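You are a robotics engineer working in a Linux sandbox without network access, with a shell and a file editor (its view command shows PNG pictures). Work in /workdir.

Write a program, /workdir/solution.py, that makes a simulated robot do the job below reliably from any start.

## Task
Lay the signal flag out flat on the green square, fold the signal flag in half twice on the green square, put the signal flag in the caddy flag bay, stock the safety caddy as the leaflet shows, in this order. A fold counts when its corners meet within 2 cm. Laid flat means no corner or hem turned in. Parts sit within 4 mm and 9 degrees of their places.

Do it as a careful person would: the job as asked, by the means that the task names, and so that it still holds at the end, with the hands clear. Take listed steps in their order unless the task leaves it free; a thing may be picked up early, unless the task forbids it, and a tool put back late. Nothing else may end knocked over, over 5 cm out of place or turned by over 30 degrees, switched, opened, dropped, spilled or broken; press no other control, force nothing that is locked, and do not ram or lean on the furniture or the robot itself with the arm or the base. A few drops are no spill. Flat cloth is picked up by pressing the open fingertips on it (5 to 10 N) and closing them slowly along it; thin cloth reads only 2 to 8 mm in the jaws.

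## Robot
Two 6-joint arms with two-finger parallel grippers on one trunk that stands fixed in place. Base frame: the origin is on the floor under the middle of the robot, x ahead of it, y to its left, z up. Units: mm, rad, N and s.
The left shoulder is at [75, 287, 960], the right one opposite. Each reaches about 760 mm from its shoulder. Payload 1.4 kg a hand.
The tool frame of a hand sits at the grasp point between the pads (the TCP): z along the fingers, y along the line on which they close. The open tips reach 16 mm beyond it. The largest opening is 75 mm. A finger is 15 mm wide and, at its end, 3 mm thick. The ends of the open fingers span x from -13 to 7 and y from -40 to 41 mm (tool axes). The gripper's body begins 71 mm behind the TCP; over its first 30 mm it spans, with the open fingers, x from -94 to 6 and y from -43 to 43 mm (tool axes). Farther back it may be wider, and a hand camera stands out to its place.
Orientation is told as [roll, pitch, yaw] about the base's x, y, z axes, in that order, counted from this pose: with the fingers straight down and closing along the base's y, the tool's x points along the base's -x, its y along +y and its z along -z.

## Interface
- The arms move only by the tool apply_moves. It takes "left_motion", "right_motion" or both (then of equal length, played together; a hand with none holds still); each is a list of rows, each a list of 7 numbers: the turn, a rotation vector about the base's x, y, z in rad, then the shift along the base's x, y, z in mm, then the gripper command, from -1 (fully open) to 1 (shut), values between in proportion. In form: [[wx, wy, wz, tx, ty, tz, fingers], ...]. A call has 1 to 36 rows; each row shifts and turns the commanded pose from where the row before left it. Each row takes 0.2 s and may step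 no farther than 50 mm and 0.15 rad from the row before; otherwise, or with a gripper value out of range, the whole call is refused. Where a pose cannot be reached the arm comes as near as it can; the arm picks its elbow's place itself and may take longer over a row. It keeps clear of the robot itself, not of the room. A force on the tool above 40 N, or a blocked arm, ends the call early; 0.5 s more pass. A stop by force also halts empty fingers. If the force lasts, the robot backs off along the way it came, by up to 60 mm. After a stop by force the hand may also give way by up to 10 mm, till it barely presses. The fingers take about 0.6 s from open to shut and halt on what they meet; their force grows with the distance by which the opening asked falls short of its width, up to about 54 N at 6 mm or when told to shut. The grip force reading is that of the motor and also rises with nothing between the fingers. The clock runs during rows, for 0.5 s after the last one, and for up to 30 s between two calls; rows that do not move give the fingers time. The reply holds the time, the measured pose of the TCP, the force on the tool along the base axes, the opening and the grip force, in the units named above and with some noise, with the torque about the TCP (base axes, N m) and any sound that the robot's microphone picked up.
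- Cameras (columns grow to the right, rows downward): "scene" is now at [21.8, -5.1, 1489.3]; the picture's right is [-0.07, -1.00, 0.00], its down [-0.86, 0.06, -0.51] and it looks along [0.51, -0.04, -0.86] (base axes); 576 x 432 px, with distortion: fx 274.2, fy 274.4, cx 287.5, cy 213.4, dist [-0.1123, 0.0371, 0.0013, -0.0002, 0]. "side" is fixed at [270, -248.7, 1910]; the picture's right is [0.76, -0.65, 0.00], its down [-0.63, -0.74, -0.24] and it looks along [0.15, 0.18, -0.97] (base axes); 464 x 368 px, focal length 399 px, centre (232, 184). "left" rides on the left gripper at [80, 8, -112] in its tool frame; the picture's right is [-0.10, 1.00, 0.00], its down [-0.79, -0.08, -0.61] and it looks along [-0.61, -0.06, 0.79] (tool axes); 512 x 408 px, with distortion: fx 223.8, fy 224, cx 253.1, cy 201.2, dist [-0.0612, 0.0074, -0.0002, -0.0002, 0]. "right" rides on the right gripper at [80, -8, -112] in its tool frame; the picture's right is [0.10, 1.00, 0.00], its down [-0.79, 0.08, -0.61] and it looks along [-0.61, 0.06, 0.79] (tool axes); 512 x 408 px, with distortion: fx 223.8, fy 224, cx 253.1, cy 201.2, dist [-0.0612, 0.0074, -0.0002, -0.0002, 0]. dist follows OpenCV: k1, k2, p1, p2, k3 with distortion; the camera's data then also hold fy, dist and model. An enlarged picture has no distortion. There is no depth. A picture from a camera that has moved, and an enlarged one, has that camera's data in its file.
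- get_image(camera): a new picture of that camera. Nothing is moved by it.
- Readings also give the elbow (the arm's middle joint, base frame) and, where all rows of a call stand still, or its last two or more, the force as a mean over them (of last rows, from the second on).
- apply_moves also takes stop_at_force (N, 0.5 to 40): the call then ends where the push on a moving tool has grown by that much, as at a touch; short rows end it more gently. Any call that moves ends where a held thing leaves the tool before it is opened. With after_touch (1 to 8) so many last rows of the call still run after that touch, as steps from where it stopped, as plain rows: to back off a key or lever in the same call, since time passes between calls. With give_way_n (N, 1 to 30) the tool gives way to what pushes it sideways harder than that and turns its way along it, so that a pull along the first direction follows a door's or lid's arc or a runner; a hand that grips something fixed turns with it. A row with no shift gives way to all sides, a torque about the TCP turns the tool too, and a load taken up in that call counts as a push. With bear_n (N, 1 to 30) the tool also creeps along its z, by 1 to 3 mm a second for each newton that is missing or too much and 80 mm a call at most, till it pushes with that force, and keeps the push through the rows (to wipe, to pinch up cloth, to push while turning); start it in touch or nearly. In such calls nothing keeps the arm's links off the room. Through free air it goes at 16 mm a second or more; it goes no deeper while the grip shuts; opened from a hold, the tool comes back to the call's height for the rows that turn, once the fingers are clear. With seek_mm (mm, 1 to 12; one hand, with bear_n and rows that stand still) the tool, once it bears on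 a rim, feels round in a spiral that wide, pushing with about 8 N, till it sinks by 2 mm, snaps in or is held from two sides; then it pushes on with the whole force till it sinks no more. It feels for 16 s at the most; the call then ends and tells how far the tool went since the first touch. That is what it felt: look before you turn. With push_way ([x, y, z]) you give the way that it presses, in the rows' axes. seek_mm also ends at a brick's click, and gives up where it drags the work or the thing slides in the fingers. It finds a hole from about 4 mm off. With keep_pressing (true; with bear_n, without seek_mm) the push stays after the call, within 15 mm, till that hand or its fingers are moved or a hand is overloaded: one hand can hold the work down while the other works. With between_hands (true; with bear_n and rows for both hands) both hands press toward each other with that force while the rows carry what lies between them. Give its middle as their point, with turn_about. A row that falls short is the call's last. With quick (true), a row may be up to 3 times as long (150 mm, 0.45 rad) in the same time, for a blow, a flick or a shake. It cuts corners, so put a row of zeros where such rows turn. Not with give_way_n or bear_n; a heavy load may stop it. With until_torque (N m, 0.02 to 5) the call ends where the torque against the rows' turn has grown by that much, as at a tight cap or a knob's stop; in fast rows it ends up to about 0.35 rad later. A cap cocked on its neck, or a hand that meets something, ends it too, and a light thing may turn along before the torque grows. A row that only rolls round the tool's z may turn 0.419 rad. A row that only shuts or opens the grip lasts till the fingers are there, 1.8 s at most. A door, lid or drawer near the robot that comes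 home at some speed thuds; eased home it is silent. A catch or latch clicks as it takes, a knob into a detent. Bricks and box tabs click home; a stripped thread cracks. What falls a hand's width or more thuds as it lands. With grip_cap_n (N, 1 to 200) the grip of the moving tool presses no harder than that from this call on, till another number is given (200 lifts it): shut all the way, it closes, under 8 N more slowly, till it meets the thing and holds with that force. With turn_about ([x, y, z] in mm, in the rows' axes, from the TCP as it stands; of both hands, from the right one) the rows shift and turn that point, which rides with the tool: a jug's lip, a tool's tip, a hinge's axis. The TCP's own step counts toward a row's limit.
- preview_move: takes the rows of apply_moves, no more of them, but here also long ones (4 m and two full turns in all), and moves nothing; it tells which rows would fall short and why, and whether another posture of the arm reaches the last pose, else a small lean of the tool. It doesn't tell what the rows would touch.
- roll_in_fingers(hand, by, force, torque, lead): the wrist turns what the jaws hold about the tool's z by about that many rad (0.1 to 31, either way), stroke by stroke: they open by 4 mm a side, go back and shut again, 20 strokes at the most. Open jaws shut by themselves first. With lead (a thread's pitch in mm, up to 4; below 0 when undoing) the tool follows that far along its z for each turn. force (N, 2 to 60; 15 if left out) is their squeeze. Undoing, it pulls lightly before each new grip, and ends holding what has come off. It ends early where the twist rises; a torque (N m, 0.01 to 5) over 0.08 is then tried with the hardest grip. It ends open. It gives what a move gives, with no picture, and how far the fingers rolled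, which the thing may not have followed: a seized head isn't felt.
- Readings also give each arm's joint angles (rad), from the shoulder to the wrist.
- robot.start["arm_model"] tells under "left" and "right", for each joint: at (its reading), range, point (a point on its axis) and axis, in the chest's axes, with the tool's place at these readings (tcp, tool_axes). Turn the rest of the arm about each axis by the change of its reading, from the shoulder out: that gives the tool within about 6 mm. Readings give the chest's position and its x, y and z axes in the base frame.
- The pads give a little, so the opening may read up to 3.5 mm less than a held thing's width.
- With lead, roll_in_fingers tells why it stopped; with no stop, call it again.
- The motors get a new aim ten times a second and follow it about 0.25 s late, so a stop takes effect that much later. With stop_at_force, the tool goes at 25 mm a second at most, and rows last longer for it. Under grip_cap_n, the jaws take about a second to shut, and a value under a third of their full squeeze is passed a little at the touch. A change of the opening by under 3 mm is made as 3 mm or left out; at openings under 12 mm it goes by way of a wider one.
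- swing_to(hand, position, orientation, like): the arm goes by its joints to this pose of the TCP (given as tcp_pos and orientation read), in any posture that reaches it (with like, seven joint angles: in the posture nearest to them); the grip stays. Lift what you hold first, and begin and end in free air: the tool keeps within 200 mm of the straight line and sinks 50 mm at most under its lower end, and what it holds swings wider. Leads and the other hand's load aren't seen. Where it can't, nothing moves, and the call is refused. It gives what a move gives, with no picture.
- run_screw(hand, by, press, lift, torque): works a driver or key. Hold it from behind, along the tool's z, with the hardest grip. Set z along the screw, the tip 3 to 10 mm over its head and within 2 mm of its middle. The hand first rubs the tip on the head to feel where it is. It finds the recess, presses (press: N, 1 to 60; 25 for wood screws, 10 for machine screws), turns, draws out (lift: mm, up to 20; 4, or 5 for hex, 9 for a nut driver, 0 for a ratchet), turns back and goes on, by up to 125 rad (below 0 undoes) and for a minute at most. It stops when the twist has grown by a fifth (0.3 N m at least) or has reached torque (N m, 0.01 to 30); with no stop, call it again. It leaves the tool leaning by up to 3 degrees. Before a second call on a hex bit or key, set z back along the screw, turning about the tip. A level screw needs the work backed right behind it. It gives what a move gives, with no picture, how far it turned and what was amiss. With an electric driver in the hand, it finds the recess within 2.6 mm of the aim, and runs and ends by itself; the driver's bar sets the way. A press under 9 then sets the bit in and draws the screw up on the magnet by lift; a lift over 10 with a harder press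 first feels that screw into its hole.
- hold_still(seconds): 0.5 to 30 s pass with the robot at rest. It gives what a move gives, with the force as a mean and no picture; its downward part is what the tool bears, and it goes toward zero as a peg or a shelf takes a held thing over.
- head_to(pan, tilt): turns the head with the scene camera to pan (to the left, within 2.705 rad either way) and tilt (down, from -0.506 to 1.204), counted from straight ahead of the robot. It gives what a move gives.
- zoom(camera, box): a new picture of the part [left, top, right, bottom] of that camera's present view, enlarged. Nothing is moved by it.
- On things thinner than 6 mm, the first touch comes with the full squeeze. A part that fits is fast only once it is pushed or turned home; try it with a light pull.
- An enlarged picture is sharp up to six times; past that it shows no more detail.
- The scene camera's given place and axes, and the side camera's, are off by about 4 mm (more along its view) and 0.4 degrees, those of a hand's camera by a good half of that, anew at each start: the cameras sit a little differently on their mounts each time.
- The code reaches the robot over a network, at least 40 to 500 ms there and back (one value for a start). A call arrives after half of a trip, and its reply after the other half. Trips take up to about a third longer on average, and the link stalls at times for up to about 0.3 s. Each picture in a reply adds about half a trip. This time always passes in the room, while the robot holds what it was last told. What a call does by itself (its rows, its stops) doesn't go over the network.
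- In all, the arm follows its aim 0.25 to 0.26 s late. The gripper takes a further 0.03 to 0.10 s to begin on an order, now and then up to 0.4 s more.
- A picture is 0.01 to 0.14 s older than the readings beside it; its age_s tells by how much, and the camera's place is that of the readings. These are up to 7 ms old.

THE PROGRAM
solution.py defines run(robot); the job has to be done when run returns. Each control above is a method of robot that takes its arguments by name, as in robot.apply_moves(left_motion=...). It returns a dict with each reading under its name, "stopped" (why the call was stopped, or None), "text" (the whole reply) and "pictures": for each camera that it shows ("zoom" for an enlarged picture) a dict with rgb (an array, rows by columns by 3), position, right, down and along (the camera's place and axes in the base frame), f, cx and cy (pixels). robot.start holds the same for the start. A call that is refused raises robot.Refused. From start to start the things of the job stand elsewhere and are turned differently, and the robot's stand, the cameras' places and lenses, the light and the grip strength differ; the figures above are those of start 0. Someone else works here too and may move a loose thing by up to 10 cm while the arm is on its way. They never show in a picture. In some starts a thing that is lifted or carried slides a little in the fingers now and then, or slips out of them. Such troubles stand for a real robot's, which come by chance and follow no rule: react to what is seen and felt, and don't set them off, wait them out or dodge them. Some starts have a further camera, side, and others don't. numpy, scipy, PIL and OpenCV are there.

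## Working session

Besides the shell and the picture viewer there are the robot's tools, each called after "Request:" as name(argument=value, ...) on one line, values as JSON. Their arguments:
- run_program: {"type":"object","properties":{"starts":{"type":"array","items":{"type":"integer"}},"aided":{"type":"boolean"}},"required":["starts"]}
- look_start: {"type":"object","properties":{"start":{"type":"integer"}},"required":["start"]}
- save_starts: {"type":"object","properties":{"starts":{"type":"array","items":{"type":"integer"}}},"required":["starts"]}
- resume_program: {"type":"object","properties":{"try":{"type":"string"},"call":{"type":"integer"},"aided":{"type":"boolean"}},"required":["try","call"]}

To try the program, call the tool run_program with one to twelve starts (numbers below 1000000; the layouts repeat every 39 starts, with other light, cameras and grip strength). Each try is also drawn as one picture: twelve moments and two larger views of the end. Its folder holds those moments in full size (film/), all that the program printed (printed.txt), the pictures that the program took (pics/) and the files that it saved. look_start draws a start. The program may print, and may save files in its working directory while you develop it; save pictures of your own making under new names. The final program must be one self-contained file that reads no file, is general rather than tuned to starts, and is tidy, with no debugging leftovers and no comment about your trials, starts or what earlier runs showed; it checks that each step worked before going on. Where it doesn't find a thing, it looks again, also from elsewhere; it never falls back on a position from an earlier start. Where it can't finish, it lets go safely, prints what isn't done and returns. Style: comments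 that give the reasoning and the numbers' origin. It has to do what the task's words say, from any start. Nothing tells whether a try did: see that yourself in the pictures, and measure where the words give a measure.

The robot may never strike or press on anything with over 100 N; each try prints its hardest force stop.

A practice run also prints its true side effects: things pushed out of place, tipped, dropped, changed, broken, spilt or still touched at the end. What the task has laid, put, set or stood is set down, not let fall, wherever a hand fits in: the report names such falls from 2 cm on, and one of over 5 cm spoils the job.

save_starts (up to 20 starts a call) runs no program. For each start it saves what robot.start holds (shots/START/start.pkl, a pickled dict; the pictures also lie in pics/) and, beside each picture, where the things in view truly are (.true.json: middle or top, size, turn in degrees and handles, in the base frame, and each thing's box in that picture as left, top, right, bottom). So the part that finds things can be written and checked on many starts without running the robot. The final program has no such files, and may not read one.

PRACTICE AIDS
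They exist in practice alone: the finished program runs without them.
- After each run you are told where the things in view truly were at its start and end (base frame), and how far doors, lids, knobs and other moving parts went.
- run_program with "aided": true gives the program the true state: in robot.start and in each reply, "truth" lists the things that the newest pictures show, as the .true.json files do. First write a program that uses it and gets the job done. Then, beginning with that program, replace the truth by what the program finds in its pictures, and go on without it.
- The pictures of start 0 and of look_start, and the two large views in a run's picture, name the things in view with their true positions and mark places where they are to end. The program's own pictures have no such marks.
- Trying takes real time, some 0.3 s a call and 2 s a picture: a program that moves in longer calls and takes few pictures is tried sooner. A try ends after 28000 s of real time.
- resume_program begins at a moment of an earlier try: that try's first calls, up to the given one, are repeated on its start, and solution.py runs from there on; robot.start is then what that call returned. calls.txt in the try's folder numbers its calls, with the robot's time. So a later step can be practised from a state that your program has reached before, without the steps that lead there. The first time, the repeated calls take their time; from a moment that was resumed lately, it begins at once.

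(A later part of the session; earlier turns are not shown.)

```bash
cd /workdir; for n in 2 3 4 5 6 7 8 9 11; do echo "$n $(grep plan runs/130_start$n/log.txt | tail -1 | cut -c10-45) flat: $(grep 'TRIAL.*lean 0 ' runs/130_start$n/log.txt | grep -oE ' (OK|MISS) ' | tr -d '\n') lean: $(grep 'TRIAL.*lean 0.12' runs/130_start$n/log.txt | grep -oE ' (OK|MISS) ' | tr -d '\n')"; done; grep -h "TRIAL.*MISS" runs/130_start*/log.txt | sed 's/array//g; s/  */ /g; s/, / /g' | cut -c16-260
```

```text
2 plan large bung [10.  0. 30.] 48.0 5 flat:  MISS  OK  MISS  OK  OK  lean:  OK  OK  OK  MISS  MISS 
3 plan patch tub [10.  0.  0.] 57.33 5 flat:  OK  MISS  MISS  OK  OK  lean:  OK  OK  OK  OK  MISS 
4 plan flashlight [20.  0.  0.] 78.0 6 flat:  OK  OK  OK  OK  MISS  lean:  OK  OK  OK  MISS  MISS 
5 plan signal horn [34.  0.  0.] 68.0  flat:  OK  OK  OK  OK  OK  lean:  MISS  OK  OK  OK  OK 
6 plan shear pin tube [20.  0.  0.] 47 flat:  OK  OK  OK  OK  OK  lean:  OK  OK  OK  OK  OK 
7 plan spare plug tube [34.  0.  0.] 5 flat:  MISS  MISS  OK  OK  OK  lean:  OK  OK  OK  OK  OK 
8 plan medium bung [ 20. -10.   0.] 50 flat:  lean: 
9 plan small bung [10.  0.  0.] 45.33  flat:  OK  OK  MISS  MISS  OK  lean:  MISS  OK  MISS  OK  MISS 
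11 plan small bung [10. 70.  0.] 45.33  flat:  OK  MISS  MISS  OK  OK  lean:  OK  OK  OK  OK  MISS 
small bung lean 0 (-3 2.2) MISS [-1.6 1.8 -1.9] [-4.1 -1.6 21.4] [-3. 2.1 8.8] (([-4.1 2.3 0.8]) 1) [-2. 2.5 0.4] [-1.8 2.9 -0.2] [-1.6 1.9 -0.7] [-1.6 2.4 -1.1] [-1.6 2.3 -1.1] [-1.6 1.9 -1.6] [-1.6 1.8 -1.9] ('F' ([-4.1 -1.6 21.4]))
 small bung lean 0 (-3 -2.2) MISS [-1.4 -2.2 -1.8] [-5.2 -0.1 24.5] [-3.4 -2.5 7.5] (([-1.8 -2.4 0.6]) 1) [-1.3 -2.8 0.8] [-1.6 -2.2 -0.1] [-1.6 -2.2 -0.3] [-1.3 -2.3 -0.4] [-1.2 -2.2 -0.8] [-1.3 -2.2 -1.6] [-1.4 -2.2 -1.8] ('F' ([-5.2 -0.1 24.5
 small bung lean 0.12 (0 0) MISS [ 2.4 0. -0.5] [-3. -0.2 18.4] [-0.4 -0.6 8.3] (([-0.  -0.6 1.7]) 1) [ 1.5 -0. 1.4] [1.6 0.3 1. ] [1.8 0.5 0.7] [ 1.7 -0.5 0.3] [ 1.9 -0.2 0.1] [ 2.4 -0.1 -0.1] [ 2.4 0. -0.5] ('F' ([-3.  -0.2 18.4]))
large bung lean 0 (-3 0) MISS [ 1.7 -0.1 -3.4] [-2.4 -0.8 23.2] [-2.1 -1.3 11. ] (([-1.8 0.1 0.7]) 1) [-0.4 -0.4 0.3] [-0.1 0.1 -0.2] [ 0. -0. -1.3] [ 0.7 0.3 -1.9] [ 1.3 -0. -2.6] [ 1.6 -0.3 -3.1] [ 1.7 -0.1 -3.4] ('F' ([-2.4 -0.8 23.2]))
 large bung lean 0 (-3 -2.2) MISS [ 0.6 -1. -2.5] [-6.8 -2.1 23.7] [-2.9 -2.2 7.7] (([-2.5 -1.5 0.1]) 1) [-1. -2.9 -0.2] [-0.2 -1.5 -0.6] [-0.1 -1.4 -1.2] [-0.2 -1.5 -1.5] [-0.1 -1.3 -2. ] [ 0. -1.1 -2.6] [ 0.6 -1. -2.5] ('F' ([-6.8 -2.1 23.7]))
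 large bung lean 0.12 (-6 0) MISS [-3.8 -0.4 -8.7] [-0.8 0.7 3.1] [-6.3 -1.3 6.6] (([-5.8 -0.4 -7.4]) 0) ('F' ([-0.2 -0.3 0.5])) [-5.2 -0.5 -9.9]
 large bung lean 0.12 (0 0) MISS [ -2.1 0.1 -11.2] [-3.3 0.2 0.9] [0. 0.2 6. ] (([-0.4 -1.1 -8.7]) 0) ('F' ([ 2.  1.4 -0.8])) [ -2.8 -0.1 -11.9]
patch tub lean 0 (-3 2.2) MISS [ 0.7 1.5 -2.4] [-5.3 -0.7 23.5] [-1.8 2.2 7.6] (([-2.6 2.2 0.4]) 1) [-0.6 2.5 -0.1] [-0.4 1.8 -0.6] [-0.2 2.3 -0.9] [-0.1 3.1 -1.3] [-0.2 2.6 -1.9] [ 0.4 2.2 -2.2] [ 0.7 1.5 -2.4] ('F' ([-5.3 -0.7 23.5]))
 patch tub lean 0 (-3 -2.2) MISS [-1.4 -2. -2.4] [-4.8 0.3 25.9] [-2.8 -3.1 6.7] (([-4.5 -1.9 0.9]) 1) [-3. -1.7 0.5] [-3. -2.4 -0.1] [-2.9 -2.3 -0.7] [-2.7 -3. -0.9] [-2.4 -2. -1.3] [-2. -1.7 -1.8] [-1.4 -2. -2.4] ('F' ([-4.8 0.3 25.9]))
 patch tub lean 0.12 (0 0) MISS [ -9.1 -0.8 -14.5] [0.8 0.2 2.5] [ 0.2 -0. 7.8] (([-0.5 -0.2 -6.8]) 0) ('F' ([ 0.2 -0.2 0.4])) [ -9.9 -1. -14.4]
 flashlight lean 0.12 (-6 0) MISS [ 9.9 -0.3 -10.6] [3.6 1.2 5.6] [-11.3 0.5 3.8] (([-7.7 0.5 1.1]) 1) [-6.6 0.4 -1.6] [-3.5 -0.3 -1.9] [-2. -0.3 -5.3] [ 0.8 0.3 -6.7] ('F' ([-4.3 -2.  -0.6])) [ -4.4 0.4 -20. ]
 flashlight lean 0 (0 0) MISS [ 4.1 -0.4 -6.2] [-3.9 -1.6 -0.9] [-1.7 0.1 3.2] (([ 1.4 -0.6 -3.8]) 0) [ 4.1 -0.4 -6.2] ('F' ([-3.9 -1.6 -0.9]))
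 flashlight lean 0.12 (0 0) MISS [11.9 -0.8 12.1] [-1.6 -1.1 -0.8] [ 0.3 0.5 -0.8] (([11.9 -0.8 12.1]) 0) ('F' ([-1.6 -1.1 -0.8]))
signal horn lean 0.12 (-3 0) MISS [-4.2 0.1 -2.3] [-0.5 -0.5 5.3] [-6. -0.4 16.4] (([-8.7 -0.6 7.6]) 1) [-8. -0.2 6.9] [-8.5 -0.2 5.7] [-9.6 0. 0.2] [-9.6 0.3 -0.3] [-8. 0.4 -1.3] [-7.8 0.4 -1.3] [-4.2 0.1 -2.3] ('F' ([-0.5 -0.5 5.3]))
spare plug tube lean 0 (-3 0) MISS [ 5.3 0.7 -2.8] [-3.7 -0.5 -0.2] [-1.8 -0.5 11. ] (([-0.7 -0.8 -0.4]) 1) [ 2.1 0.5 -0.6] [ 5.3 0.7 -2.8] ('F' ([-3.7 -0.5 -0.2]))
spare plug tube lean 0 (-3 2.2) MISS [ 6.8 2. -3.3] [-4.6 0.3 2.4] [-1.4 2.2 9.8] (([ 0.3 2.  -2.6]) 1) [ 3.1 2.6 -2.7] [ 6.8 2. -3.3] ('F' ([-4.6 0.3 2.4]))
small bung lean 0.12 (-3 0) MISS [ 5.7 -0. -1.8] [-4.1 -1. 0.1] [-3.7 -0.7 7.8] (([-5.7 -1.1 -1.1]) 1) [-0.7 0.8 0.8] [ 5.7 -0. -1.8] ('F' ([-4.1 -1.  0.1]))
 small bung lean 0 (-3 -2.2) MISS [ 4.4 -2.5 -1.5] [-3.9 -0.8 -0.3] [-2.8 -2.6 10.8] (([-0.6 -2.5 -0.4]) 1) [ 3.9 -2.4 -0. ] [ 4.4 -2.5 -1.5] ('F' ([-3.9 -0.8 -0.3]))
 small bung lean 0.12 (-3 -2.2) MISS [ 4.6 -1.8 2.8] [-4.9 -1.5 0.1] [-5.1 -2.4 7.4] (([-2.3 -2.5 6.7]) 1) [ 2.7 -1.5 5.7] [ 4.6 -1.8 2.8] ('F' ([-4.9 -1.5 0.1]))
 small bung lean 0 (-6 0) MISS [-0.5 0.1 -6.3] [-4.1 -1.6 16.8] [-3.7 0.2 11.9] (([-4.9 0.4 -1.9]) 1) [-1.7 -0.4 -2.9] [-1.4 -0.4 -3.2] [-1.4 -0. -3.9] [-1.6 -0.6 -4.3] [-1.3 0.1 -5.1] [-1.1 -0.1 -5.5] [-0.5 0.1 -6.3] ('F' ([-4.1 -1.6 16.8]))
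 small bung lean 0.12 (0 0) MISS [ 7.4 -0.3 -1.6] [-5.4 -1.5 0.4] [-0.8 -0.2 8.5] (([ 3.1 -0.3 -1.3]) 1) [ 7.4 -0.3 -1.6] ('F' ([-5.4 -1.5 0.4]))
```

```bash
cd /workdir; wc -l src/*.py dev/devhead.py; cat src/00_head.py; cat src/70_stock.py
```

```text
    40 src/00_head.py
   291 src/10_geometry.py
   328 src/20_arm.py
   179 src/30_bench.py
   119 src/40_flag.py
   441 src/50_cloth.py
   125 src/60_parts.py
   374 src/70_stock.py
   148 dev/devhead.py
  2045 total
"""Flatten and fold the signal flag, stow it, and stock the safety caddy."""
import copy
import math

import cv2
import numpy as np
from scipy import ndimage
from scipy.optimize import least_squares
from scipy.spatial.transform import Rotation

# ---------------------------------------------------------------------------
# The things of the job. Lengths are in mm and were measured in enlarged
# pictures. Where the things stand is always found anew.
# ---------------------------------------------------------------------------
TABLE = 740.0                    # height of the bench top
SQUARE = (360.0, 440.0)          # green square: depth, width
BENCH_FRONT, BENCH_LEFT = -190.0, 570.0   # the bench's edges, from the middle of the square
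FLAG = (305.0, 381.0)            # along the hoist, and from hoist to fly
BAND = 22.0                      # width of the white band at the hoist
# The caddy's own x points from the flag bay to the foam, its y to the left.
CADDY = (320.0, 234.0)
RIM, FOAM, FLOOR = 40.0, 34.0, 4.0   # heights over the bench
BAY_MIDDLE, BAY = (-63.0, 0.0), (184.0, 224.0)
HOLES = {                        # x, y, radius; who goes where is the leaflet's "from above"
    "signal horn": (122.2, 80.0, 24.5),
    "flashlight": (122.2, 18.0, 18.5),
    "spare plug tube": (122.2, -36.1, 14.5),
    "shear pin tube": (122.2, -86.1, 12.5),
    "large bung": (63.2, 83.0, 21.5),
    "medium bung": (63.2, 24.0, 16.5),
    "small bung": (63.2, -26.1, 11.5),
    "patch tub": (63.2, -82.1, 20.0),
}
UP = np.array([0.0, 0.0, 1.0])


class Failed(Exception):
    """A step did not work and cannot be mended."""


# ---------------------------------------------------------------------------
# Stocking the caddy
# ---------------------------------------------------------------------------
GRIP_IN_TOOL = np.array([-3.0, 0.0, 6.0])     # a held part's axis passes here, 10 mm inside the tips
FOUND = 0.66             # a part in full view scores 0.74 to 0.93, a bung of another size under 0.65


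def finger_points(opening, side):
    """Points on a finger (tool axes): a three-cornered plate that thickens toward its root."""
    points = []
    for z in np.arange(17, -70, -7):
        front = np.interp(-z, [-17, 3, 23, 43, 54, 57], [-9, -21, -39, -56, -75, -94])
        thick = np.interp(-z, [-17, 3, 23, 43, 58], [3, 6, 11, 17, 25])
        points += [(x, side * (opening / 2 + y), z) for y in (0, thick)
                   for x in np.linspace(front, 6, math.ceil((6 - front) / 9) + 1)]
    return np.array(points)


def hand_points(opening):
    """Points on the right hand: fingers, the underside of its body, wrist and camera."""
    def block(xs, ys, zs):
        return np.stack(np.meshgrid(xs, ys, zs), -1).reshape(-1, 3)

    return np.vstack([finger_points(opening, -1), finger_points(opening, 1),
                      block(np.linspace(-94, 6, 11), np.linspace(-45, 45, 9), [-62]),
                      block([-94, -44, 6], [-45, 0, 45], [-95, -140]),
                      block([64, 80, 96], [-22, -8, 6], [-128, -112, -96]),
                      block([20, 35, 50], [-8], [-107])])


class Grasp:
    """How a part is taken and put down: the hand's axes at both ends, the height of the grip
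    over the part's foot, and the opening on the way in."""

    def __init__(self, taking, putting, height, opening):
        self.taking, self.putting, self.height, self.opening = taking, putting, height, opening


class Stock:
    """Puts the parts into their holes with the right hand."""

    def __init__(self, bench):
        self.bench, self.arm = bench, bench.right
        self.poses = {}          # where each part was last seen
        self.seated = []

    def hole(self, name, height):
        return at_height(placed(self.bench.caddy, HOLES[name][:2]), height)

    # ----- looking ----------------------------------------------------------
    def views(self):
        """Pictures of the bench to the caddy's right, in growing numbers: first from the head,
        then from the hand, which sees behind the tall parts."""
        bench, arm = self.bench, self.arm
        bench.park(arm)
        bench.face(-0.7, 0.95)
        bench.overview()
        tiles = [placed(bench.caddy, box_corners((310, 340)) + (x, -295)) for x in (-95, 185)]
        yield [bench.close_up([at_height(tile, 0), at_height(tile, 70)]) for tile in tiles]
        for x, y in ((60, -300), (-60, -420), (150, -220)):
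            p = at_height(placed(bench.caddy, (x, y)), 290)
            arm.travel(p, bench.least_tilt(arm, p), opening=FULL_GAP, clear=170)
            arm.rest()
            yield [self.picture()]

    def picture(self, points=None):
        """A picture from the hand, with the fingers and the gripper's body masked."""
        view = self.bench.hand_view(self.arm, points)[0]
        p, R = self.arm.hand_pose(view)
        body = np.array([(x, y, -62) for x in (-94, 6) for y in (-70, 70)])
        for part in (finger_points(self.arm.gap, -1), finger_points(self.arm.gap, 1), body):
            view.hide_hull(p + part @ R.T, 2.5)
        return view

    def survey(self, needed):
        """Find the parts that are not yet seated. The needed one must be among them."""
        names = [name for name in SHAPES if name not in self.seated]
        cells = [at_height(placed(self.bench.caddy, (x, y)), 0) for x in range(-270, 400, 60) for y in range(-570, -140, 60)]
        sightings = []
        for views in self.views():
            for view in views:
                DEV_keep(view, "parts")
                search = Search(view, at_height(placed(self.bench.caddy, (0, -280)), 0), 2.0)
                poses = [(cell, UP) for cell in cells if view.inside(view.project(cell), -10)]
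                sightings += [(score, name, foot, axis) for name in names
                              for score, foot, axis in search.best(SHAPES[name], poses, search.level_shifts())]
            self.poses = {name: self.poses[name] for name in self.seated}
            for score, name, foot, axis in sorted(sightings, key=lambda entry: -entry[0]):
                if score > FOUND and name not in self.poses and all(
                        length(foot - other) > 25 for other, _ in self.poses.values()):
                    self.poses[name] = foot, axis
                    LOG("found", name, score, foot, DEV_error(self.bench, name, foot, axis))
            if len(self.poses) == len(SHAPES):
                return
        if needed not in self.poses:
            raise Failed(f"the {needed} was not found")

    @staticmethod
    def refine(view, shape, pose, spread, axes=np.eye(3)):
        """Fit a part's pose to a picture. spread bounds its turn and shift along some axes."""
        foot, axis = pose
        outline = shape.outline(foot, axis, view.p, spacing=2.0)
        middle = foot + axis * shape.height / 2

        def moved(x, points):
            return middle + (points - middle) @ turn(axes @ x[:3]).T + axes @ x[3:]

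        def scene(x):
            shifted = copy.copy(outline)
            shifted.points = moved(x, outline.points)
            return [(view, shifted)]

        fit = Fit(scene, np.zeros(6), spread, reaches=(9, 6, 4, 3, 2))
        LOG("refine", fit.agreeing, len(fit.found), np.degrees(fit.x[:3]), fit.x[3:], fit.doubt[3:])
        return moved(fit.x, foot), turn(axes @ fit.x[:3]) @ axis

    def box_round(self, name, margin):
        foot, axis = self.poses[name]
        reach = SHAPES[name].width / 2 + margin
        return [end + (x, y, 0) for end in (foot, foot + axis * SHAPES[name].height) for x, y in box_corners((0, 0), reach)]

    def confirm(self, name):
        """Look from the hand for a part near where it should be, and note just where it is."""
        shape, (foot, axis) = SHAPES[name], self.poses[name]
        view = self.picture(self.box_round(name, 22))
        DEV_keep(view, "p_" + name, (foot, axis))
        for other, pose in self.poses.items():
            if length((pose[0] - view.p)[:2]) < length((foot - view.p)[:2]):
                view.hide_hull(SHAPES[other].outline(*pose, view.p).points, 2.0)
        search = Search(view, foot, 1.5)
        score, *pose = search.best(shape, [(foot, axis)], search.level_shifts(21))[0]
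        if score > 0.45:
            seen, axis = self.refine(view, shape, pose, [0.002] * 3 + [3, 3, 1.5])
            self.poses[name] = view.slid_to(seen, foot[2]), axis
        LOG("confirm", name, score, self.poses[name][0] - foot, DEV_error(self.bench, name, *self.poses[name]))
        return score > 0.45

    # ----- planning ---------------------------------------------------------
    def posts(self, poses):
        """Parts as upright posts (x, y, radius, height) that contain them."""
        posts = []
        for name, (foot, axis) in poses.items():
            shape = SHAPES[name]
            heights = np.unique(np.r_[shape.heights, np.linspace(0, shape.height, 8)])
            if axis[2] > 0.95:      # what stands below something wider needs no post of its own
                radii = shape.radius(heights)
                heights = heights[radii > np.r_[np.maximum.accumulate(radii[::-1])[-2::-1], 0]]
            for height, radius in zip(heights, shape.radius(heights)):
                x, y, z = foot + axis * height
                posts.append((x, y, radius, z - TABLE + radius * length(axis[:2])))
        return posts

    def clearance(self, points, poses):
        """How far each set of points stays from bench, caddy, robot and these parts; below 0
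        inside one. All are taken to reach down to the bench, so the way straight up is free too."""
        xy, height = points[..., :2], points[..., 2] - TABLE

        def distance(beside, top):
            above = height - top
            return (np.hypot(np.maximum(beside, 0), np.maximum(above, 0)) + np.minimum(np.maximum(beside, above), 0)).min(-1)

        def beside_box(own, size, middle=(0, 0)):
            return (np.abs(own - middle) - np.array(size) / 2).max(-1)

        own = local(self.bench.caddy, xy)
        beside_caddy = beside_box(own, CADDY)
        gaps = [height.min(-1), distance(beside_caddy, FOAM - 2), distance(np.abs(beside_caddy + 2.5) - 2.5, RIM),
                distance(beside_box(own, BAY, BAY_MIDDLE) - 5, RIM + 4),
                # The arm stops about 10 mm short of the robot's deck and of its own base.
                distance(beside_box(xy, (312, 900)), 110) - 9,
                distance(np.linalg.norm(xy - ARM_BASE["right"][:2], axis=-1) - 70, 320) - 9]
        return np.min(gaps + [distance(np.hypot(xy[..., 0] - x, xy[..., 1] - y) - radius, top)
                              for x, y, radius, top in self.posts(poses)], axis=0)

    def merits(self, grip, choices, opening, poses, slacks):
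        """Rates tool axes for holding a point: room up to 7 mm, and joints well off their limits."""
        points = grip + (hand_points(opening) - GRIP_IN_TOOL) @ choices.transpose(0, 2, 1)
        room = self.clearance(points, poses)
        return np.minimum(room, 7) + 2 * np.minimum(room - 3, 0) + 25 * np.minimum(slacks - 0.17, 0) - 100 * (slacks < 0.09)

    def plan(self, name):
        """The hand keeps its tilt and may turn about the upright, so the part stays upright."""
        arm, shape = self.arm, SHAPES[name]
        foot, seat = self.poses[name][0], self.hole(name, FLOOR + 2)
        others = {other: pose for other, pose in self.poses.items() if other != name}
        turns, best = np.radians(np.arange(-110, 111, 10)), (-np.inf, None)
        for tilt in np.radians([-10, 0, 10, 20, 27, 34, 41, 48, 54]):
            choices = [np.array([tool_axes(arm.azimuth(end) + yaw, tilt) for yaw in turns]) for end in (foot, seat)]
            slacks = [np.array([min(arm.slack(end + height * UP - R @ GRIP_IN_TOOL, R) for height in (shape.grips[0], shape.grips[1] + rise))
                                for R in axes]) for end, axes, rise in zip((foot, seat), choices, (10, 55))]
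            if min(map(max, slacks)) < 0.06:
                continue
            for height in np.linspace(*shape.grips, 4):
                width = 2 * shape.radius(np.arange(height - 12, shape.height)).max()
                putting = self.merits(seat + height * UP, choices[1], width + 7, others, slacks[1]) - 0.5 * np.abs(turns)
                for opening in (width + 18, width + 11):
                    taking = self.merits(foot + height * UP, choices[0], opening, self.poses, slacks[0]) - 0.5 * np.abs(turns)
                    # A deep grip holds best; an upright hand is stiffest and sees the hole best.
                    merit = taking.max() + putting.max() - 0.05 * (height - shape.grips[0]) - 2 * abs(tilt - 0.15)
                    if merit > best[0]:
                        best = merit, Grasp(choices[0][taking.argmax()], choices[1][putting.argmax()], height, opening)
                        note = np.degrees([tilt, turns[taking.argmax()], turns[putting.argmax()]]), height, opening, taking.max(), putting.max()
        if best[0] < -20:
            raise Failed(f"the hand finds no room to take the {name}")
        LOG("plan", name, *note)
        return best[1]

    # ----- handling ---------------------------------------------------------
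    def skyline(self, poses):
        return max([RIM + 10] + [top for *_, top in self.posts(poses)])

    def hover(self, xy, R, opening=None):
        """Go over all parts to where the hand's camera sees a spot on the bench."""
        arm, clear = self.arm, self.skyline(self.poses) + 18
        p = tcp_for(at_height(xy, clear), R)
        p[2] += max(0, TABLE + clear - (p + hand_points(FULL_GAP) @ R.T)[:, 2].min())
        # The view begins 5 degrees behind the fingers' direction, so a tilted hand stands back.
        ahead, eye = unit(np.cross(R[:, 1], UP)), arm.camera_pose(p, R)[0]
        tilt = math.atan2(R[:2, 2] @ ahead[:2], -R[2, 2])
        p -= ahead * max(0, math.tan(tilt + 0.1) * (eye[2] - TABLE) - (xy[:2] - eye[:2]) @ ahead[:2])
        arm.travel(p, R, opening, clear=clear + 12)
        arm.rest()

    def take(self, name):
        """Pick a part up. Gives its grasp, or None if the part was not where it was last seen."""
        arm, shape = self.arm, SHAPES[name]
        grasp = self.plan(name)
        self.hover(self.poses[name][0], grasp.taking, grasp.opening)
        if not self.confirm(name):
            return None
        grasp = self.plan(name)
        foot, R = self.poses[name][0], grasp.taking
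        grip = foot + grasp.height * UP
        over = foot + (shape.height + 22) * UP
        high = at_height(foot, self.skyline(self.poses) + 30)
        arm.travel(high - R @ GRIP_IN_TOOL, R, grasp.opening, clear=self.skyline(self.poses) + 18)
        arm.go(over - R @ GRIP_IN_TOOL, R, step=14)
        for goal in (over - 5 * UP, over - 10 * UP, grip + 5 * UP, grip):
            p, axes = arm.pose
            if arm.shift(goal - p - axes @ GRIP_IN_TOOL, step=5, rest=1, stop_at_force=9):
                self.withdraw()
                return None
        p, axes = arm.pose
        LOG("at grip", p + axes @ GRIP_IN_TOOL - grip, np.degrees(turn_of(axes @ R.T)))
        arm.fingers(0, rows=5, rest=1)
        p, axes = arm.pose
        LOG("gripped", arm.gap, arm.force, p + axes @ GRIP_IN_TOOL - grip)
        # The fingers have centred the part between them.
        grasp.held = axes.T @ (foot - p) * (1, 0, 1), axes.T @ UP
        grasp.gap = arm.gap
        if arm.gap < 2 * shape.radius(grasp.height) - 4:
            arm.fingers(grasp.opening)
            self.withdraw()
            return None
        del self.poses[name]
        return grasp

    def withdraw(self):
        p, R = self.arm.aimed
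        self.arm.go(np.r_[p[:2], max(p[2], TABLE + self.skyline(self.poses) + 35)], R, step=18)

    def held_pose(self, grasp):
        p, R = self.arm.pose
        return p + R @ grasp.held[0], R @ grasp.held[1]

    def carry(self, name, grasp, goal):
        """Take the held part's foot to a point, no higher than the way asks for."""
        arm, shape = self.arm, SHAPES[name]
        foot, axis = grasp.held
        across = np.array([frame_of(axis) @ (*toward(angle), 0) for angle in np.arange(8) * math.pi / 4])
        # The part is taken to hang 12 mm lower, as it may slide in the fingers.
        body = np.vstack([hand_points(arm.gap), foot - 12 * axis + across * shape.width / 2])
        start, end = arm.aimed, (goal - grasp.putting @ foot, grasp.putting)
        for rise in np.arange(45, 190, 10):
            a, b = ((np.r_[p[:2], max(p[2], TABLE + rise - (R @ foot)[2])], R) for p, R in (start, end))
            way = [a, *arm.sweep(a, b, 16)]
            if self.clearance(np.array([p + body @ R.T for p, R in way[1:-1]]), self.poses).min() > 10:
                break
        LOG("carry at", rise)
        return not (arm.go(*a, step=15) or arm.follow(way[4::4], step=22) or arm.go(*end, step=14, rest=2))

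    def measure(self, name, grasp, touching=False):
        """Find hole and held part in one picture, so that errors of the arm and of the camera's
        mount fall out. Gives the hole's middle, or None if either is not made out."""
        arm, shape = self.arm, SHAPES[name]
        (foot, axis), hole = self.held_pose(grasp), self.hole(name, FOAM)
        view = self.picture([end + (x, y, 0) for end in (hole, foot + axis * shape.height)
                             for x, y in box_corners((0, 0), shape.width / 2 + 14)])
        DEV_keep(view, "over_" + name, (foot, axis))
        p, R = arm.hand_pose(view)
        # It may have slid down between the pads: its foot is the first full arc below the grip.
        side = R[:, 1]
        ahead, slides = np.cross(side, axis), np.arange(-6, 36.0)
        outline = shape.outline(foot, axis, view.p, spacing=1.0)
        arc = ((outline.points - foot) @ axis < 3) & (np.abs(outline.along @ axis) < 0.1)
        search = Search(view, foot, 1.0)
        scores = np.array([search.edge_score(outline.points[arc], outline.along[arc], aside * side - np.outer(slides, axis))
                           for aside in np.arange(-3, 3.1)])
        best = scores.max(0)
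        LOG("held", np.round(best * 10).astype(int))
        if best.max() < 0.35:
            return None
        first = np.argmax((best > 0.7 * best.max()) & (best >= np.r_[best[1:], 0]))
        slid = abs(slides[first]) > 4
        pose = [foot + (scores[:, first].argmax() - 3) * side - slid * slides[first] * axis, axis]
        spread = [0.015, 0.02, 0.001, 2, 3, 3 if slid else 1.5]
        LOG("slide", slides[first], scores[:, first].argmax() - 3)
        foot, axis = self.refine(view, shape, pose, spread, np.c_[ahead, side, axis])
        foot = view.slid_to(foot, hole[2] if touching else pose[0][2])
        grasp.held = R.T @ (foot - p), R.T @ axis
        for other, pose in {**self.poses, name: (foot, axis)}.items():
            view.hide_hull(SHAPES[other].outline(*pose, view.p).points, 1.0)
        own = np.array(HOLES[name][:2])

        def caddy_at(x):
            yaw = self.bench.caddy[2] + x[2]
            return np.r_[hole[:2] + x[:2] - placed(np.array([0, 0, yaw]), own), yaw]

        fit = Fit(lambda x: [(view.nudged([0, 0, 0, 0, 0, -x[3]]), caddy_outline(caddy_at(x), view.p))],
                  np.zeros(4), [4, 4, 0.015, 1.5], reaches=(18, 12, 8, 5, 3, 2))
        LOG("hole", fit.agreeing, fit.found.sum(), fit.x, fit.doubt, "foot", foot - hole - fit.x[[0, 1, 3]], np.degrees(axis[:2]), DEV_over(self.bench, name))
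        return view.slid_to(hole + fit.x[[0, 1, 3]], hole[2]) if fit.agreeing > max(8, 0.5 * fit.found.sum()) else None

    def insert(self, name, grasp):
        """Lower the held part into its hole. Gives whether it went in."""
        arm = self.arm
        hole = self.measure(name, grasp)
        for _ in range(5):
            if hole is None or arm.gap < 5:
                return False
            # Stand the part upright, 24 mm over the hole.
            (p, R), (foot, axis) = arm.pose, self.held_pose(grasp)
            lean = turn(np.cross(axis, UP))
            arm.play([(arm.aim[0] + hole + 24 * UP - foot + (lean - np.eye(3)) @ (p - foot), lean @ arm.aim[1])] * 2)
            # The joints' friction keeps the same sign while the hand sinks steadily, so what it
            # leaves of each correction is small by the last stage.
            for height in (17, 11, 7, 4, 3.5, 3, 2.5):
                off = hole + height * UP - self.held_pose(grasp)[0]
                if height < 4 and length(off[:2]) < 0.9:
                    break
                arm.shift(off, step=3, rest=1)
            LOG("aligned", height, self.held_pose(grasp)[0] - hole, np.degrees(self.held_pose(grasp)[1][:2]), arm.force)
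            for _ in range(2):
                why = arm.shift((hole[2] - FOAM + FLOOR + 1.5 - self.held_pose(grasp)[0][2]) * UP, step=2.5, rest=1, stop_at_force=5)
                depth = hole[2] - self.held_pose(grasp)[0][2]
                LOG("sunk", depth, self.held_pose(grasp)[0] - hole, arm.force, bool(why))
                if depth > 25 or depth < 4:
                    break
            if depth > 14:
                return True
            hole = self.measure(name, grasp, touching=depth < 4)
            arm.shift((max(depth, 0) + 12) * UP, step=4)
        return False

    def let_go(self, name, grasp):
        self.poses[name] = self.hole(name, FLOOR), UP
        self.arm.fingers(grasp.gap + 8, rows=3, rest=1)
        self.withdraw()

    def stock(self, name):
        for _ in range(5):
            if name not in self.poses:
                self.survey(name)
            grasp = self.take(name)
            if grasp and self.carry(name, grasp, self.hole(name, FOAM + 32)) and self.insert(name, grasp):
                self.let_go(name, grasp)
                self.seated.append(name)
                LOG("SEATED", name)
                return
            if grasp and self.arm.gap > 5:
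                raise Failed(f"the {name} would not go in")
            LOG("LOST", name)
            self.poses.pop(name, None)
        raise Failed(f"the {name} could not be put in")
```

```bash
cd /workdir; cat src/60_parts.py; cat dev/e130.py
```

```text
# ---------------------------------------------------------------------------
# Seeing the parts
# ---------------------------------------------------------------------------
def frame_of(axis):
    """Axes whose z is the given direction."""
    pivot = np.cross(UP, axis)
    return turn(unit(pivot + (1e-9, 0, 0)) * math.atan2(length(pivot), axis[2]))


class Shape:
    """A round part. Its profile is a list of (height, radius) from the foot up; colours
    tells which classes its side shows up to which height. A part's pose is (foot, axis)."""

    def __init__(self, profile, colours, grips):
        self.heights, self.radii = np.array(profile, float).T
        self.height, self.width = self.heights[-1], 2 * self.radii.max()
        self.colours, self.grips = colours, grips

    def radius(self, height):
        return np.interp(height, self.heights, self.radii)

    def outline(self, foot, axis, eye, spacing=4.0):
        """The edges that show from the eye: the two flanks and the rims."""
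        axes = frame_of(axis)
        eye = (eye - foot) @ axes
        out, bearing = length(eye[:2]), heading(eye)
        slopes = np.diff(self.radii) / np.diff(self.heights)
        # A side with the slope s faces the eye where cos(angle from the eye) exceeds this.
        limits = (self.radii[:-1] + slopes * (eye[2] - self.heights[:-1])) / max(out, 1e-6)
        points, along = [], []
        for low, high, slope, limit in zip(self.heights, self.heights[1:], slopes, limits):
            for sign in (-1, 1) if abs(limit) < 1 else ():
                radial = toward(bearing + sign * math.acos(limit))
                for height in np.arange(low + 2, high - 1, spacing):
                    points.append([*(radial * self.radius(height)), height])
                    along.append([*(radial * slope), 1.0])
        faces = np.r_[-2 if eye[2] < 0 else 2, limits, -2 if eye[2] > self.height else 2]
        for k, (height, radius) in enumerate(zip(self.heights, self.radii)):
            for angle in np.arange(-math.pi, math.pi, spacing / radius):
                if math.cos(angle) > min(faces[k:k + 2]):
                    points.append([*(toward(bearing + angle) * radius), height])
                    along.append([*toward(bearing + angle + math.pi / 2), 0.0])
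        points, along = np.array(points), unit(along)
        rays = points[:, None] + unit(eye - points)[:, None] * np.arange(2.0, 130, 2)[:, None]
        hidden = ((np.hypot(rays[..., 0], rays[..., 1]) < self.radius(rays[..., 2]) - 0.5)
                  & (rays[..., 2] > 0.5) & (rays[..., 2] < self.height - 0.5)).any(1)
        points, along = points[~hidden], along[~hidden]
        return Outline(foot + points @ axes.T, along @ axes.T, np.cross(along, eye - points) @ axes.T, ANY, ANY)

    def patches(self, foot, axis, eye):
        """Points on the side that faces the eye, and the colours they have (bit sets)."""
        facing = unit(np.cross(np.cross(axis, eye - foot), axis))
        points, bits, low = [], [], 0
        for high, classes in self.colours:
            for height in np.arange(low + 4, high - 3, 7.0):
                for angle in (-0.7, 0, 0.7):
                    points.append(foot + axis * height + turn(axis * angle) @ facing * self.radius(height))
                    bits.append(sum(1 << c for c in classes))
            low = high
        return np.array(points), np.array(bits)


SILVER = [PALE, DARK, WOOD, OTHER]
SHAPES = {      # in the order of the leaflet's steps
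    "flashlight": Shape([(0, 16.2), (1, 17.2), (85, 17.2), (93, 21), (112, 21), (114, 19)],
                        [(82, [YELLOW]), (114, [DARK])], (78, 96)),
    "signal horn": Shape([(0, 22.2), (1, 23.2), (74, 23.2), (85, 11.5), (95, 11.5), (99, 6.5), (112, 8.5), (128, 19.5)],
                         [(74, SILVER), (128, [RED, ORANGE])], (60, 68)),
    "shear pin tube": Shape([(0, 10.2), (1, 11.2), (70, 11.2)], [(70, [GREEN])], (42, 58)),
    "spare plug tube": Shape([(0, 12.2), (1, 13.2), (100, 13.2)], [(100, [BLUE, DARK, OTHER])], (50, 88)),
    "large bung": Shape([(0, 19.3), (1, 20.3), (14, 20.3), (85, 12.3)], [(85, [WOOD])], (48, 72)),
    "medium bung": Shape([(0, 14.3), (1, 15.3), (14, 15.3), (72, 9.3)], [(72, [WOOD])], (44, 62)),
    "small bung": Shape([(0, 9.3), (1, 10.3), (14, 10.3), (60, 6.3)], [(60, [WOOD])], (42, 52)),
    "patch tub": Shape([(0, 17.7), (1, 18.7), (76, 18.7)], [(76, [RED, ORANGE])], (44, 64)),
}


class Search:
    """Rates how well a picture bears out a part at many places at once."""

    def __init__(self, view, near, step):
        """Places are tried so many mm apart, round about a point."""
        self.view, self.step = view, step
        # The bench's grain is soft, so its slope is alike at both scales and cancels.
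        image = view.rgb.astype(np.float32)
        slopes = [[ndimage.gaussian_filter(image, (scale, scale, 0), order=order) for order in ((0, 1, 0), (1, 0, 0))]
                  for scale in (1.0, 3.0)]
        width = 1 + 2 * round(0.5 * step * view.f[0] / length(near - view.p))
        layers = []
        for x, y in map(toward, np.arange(12) * math.pi / 12):
            across, along, soft = (np.linalg.norm(a * dx + b * dy, axis=2) for (dx, dy), a, b in
                                   ((slopes[0], x, y), (slopes[0], -y, x), (slopes[1], x, y)))
            sharp = np.maximum(across - np.maximum(along, 0.8 * soft) - 0.4, 0)
            layers.append(cv2.GaussianBlur(cv2.dilate(sharp / (sharp + 1.5), np.ones((width, width))), (0, 0), 0.7))
        self.edges = np.array(layers)

    def edge_score(self, points, along, shifts):
        """How strong an edge runs along those of these points that are in view, for each shift."""
        view = self.view
        run = view.project(points + along) - view.project(points)
        layer = np.round(np.arctan2(run[:, 0], -run[:, 1]) * 12 / math.pi).astype(int) % 12
        uv = view.project(points + shifts[:, None])
        u, v = np.moveaxis(np.clip(np.round(uv), 0, view.size - 1).astype(int), -1, 0)
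        seen = view.inside(uv, 1) & (view.classes[v, u] > 0)
        return (self.edges[layer, v, u] * seen).sum(1) / np.maximum(seen.sum(1), 0.6 * len(points))

    def rate(self, shape, foot, axis, shifts):
        """Scores from 0 to 1 for the part at a pose shifted by each of these (30 mm at most)."""
        view, outline = self.view, shape.outline(foot, axis, self.view.p, spacing=5.0)
        points, bits = shape.patches(foot, axis, view.p)
        seen = sample(view.classes, view.project(points + shifts[:, None]), smooth=False).astype(int)
        colours = ((1 << seen) & bits > 0).sum(1) / np.maximum((seen > 0).sum(1), 0.4 * len(points))
        return self.edge_score(outline.points, outline.along, shifts) * (0.2 + 0.8 * colours)

    def best(self, shape, poses, shifts):
        """The best score, and its pose, among all these poses shifted in all these ways."""
        found = []
        for foot, axis in poses:
            scores = self.rate(shape, foot, axis, shifts)
            found.append((scores.max(), foot + shifts[scores.argmax()], axis))
        return sorted(found, key=lambda entry: -entry[0])

    def level_shifts(self, reach=30):
        ticks = np.arange(-reach, reach + 0.1, self.step)
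        return np.array([(x, y, 0) for x in ticks for y in ticks])
def steer(s,grasp,spot,axis,step=3,**options):
    arm=s.arm; (p,R),(foot,now)=arm.pose,s.held_pose(grasp); lean=turn(np.cross(now,axis))
    goal=arm.aim[0]+spot-foot+(lean-np.eye(3))@(p-foot),lean@arm.aim[1]
    return arm.play([row[arm] for row in divide({arm:arm.aim},{arm:goal},step)]+[goal],**options)
def run(robot):
    n=start_number(robot); b=right_only(robot); arm=b.right; LOG('start',n)
    s=Stock(b); name=list(SHAPES)[[4,4,7,0,1,2,3,5,6,7,6,1][n-1]]; s.survey(name); grasp=s.take(name); s.carry(name,grasp,s.hole(name,FOAM+32)); held=grasp.held
    for a,c in ((-3,0),(-3,2.2),(-3,-2.2),(-6,0),(0,0)):
      for lean in (0,.12):
        grasp.held=held
        hole=s.measure(name,grasp)
        if hole is None or arm.gap<5: LOG('no measure'); return
        b.caddy[:2]+=(hole-s.hole(name,0))[:2]
        side=unit(arm.pose[1][:,1]*(1,1,0)); ahead=np.cross(side,UP); aim=hole+a*ahead+c*side; rel=lambda:np.round((s.held_pose(grasp)[0]-hole)@np.c_[ahead,side,UP],1)
        ax=unit(UP+lean*ahead); notes=[]
        for h in (24,15,8): steer(s,grasp,aim+h*UP,ax,step=5 if h>20 else 3)
        notes.append(rel()); why=steer(s,grasp,aim-8*UP,ax,step=2,stop_at_force=4); notes.append((rel(),int(bool(why))))
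        for k in range(7):
            r=rel()
            if r[2]<-6.5 or r[0]>4: break
            arm.shift(2.5*ahead-2*UP-side*np.clip(r[1]-c,-1,1),step=1.6,rest=0); notes.append(rel())
        notes.append(('F',arm.force))
        if rel()[2]<-6.5:
            steer(s,grasp,s.held_pose(grasp)[0]-8*UP,UP,step=4); notes.append(rel())
            arm.shift((hole[2]-28.5-s.held_pose(grasp)[0][2])*UP,step=2.5,rest=1,stop_at_force=7)
        end=rel(); F=arm.force; arm.shift(15*UP,step=4,rest=0)
        steer(s,grasp,s.held_pose(grasp)[0]*(1,1,0)+(hole[2]+8)*UP,UP,step=6); arm.go(s.hole(name,FOAM+32)-arm.pose[1]@grasp.held[0],turn(np.cross(s.held_pose(grasp)[1],UP))@arm.pose[1],step=8,rest=2)
        LOG('TRIAL',name,'lean',lean,(a,c),'OK' if end[2]<-15 else 'MISS',end,F,*notes)
```

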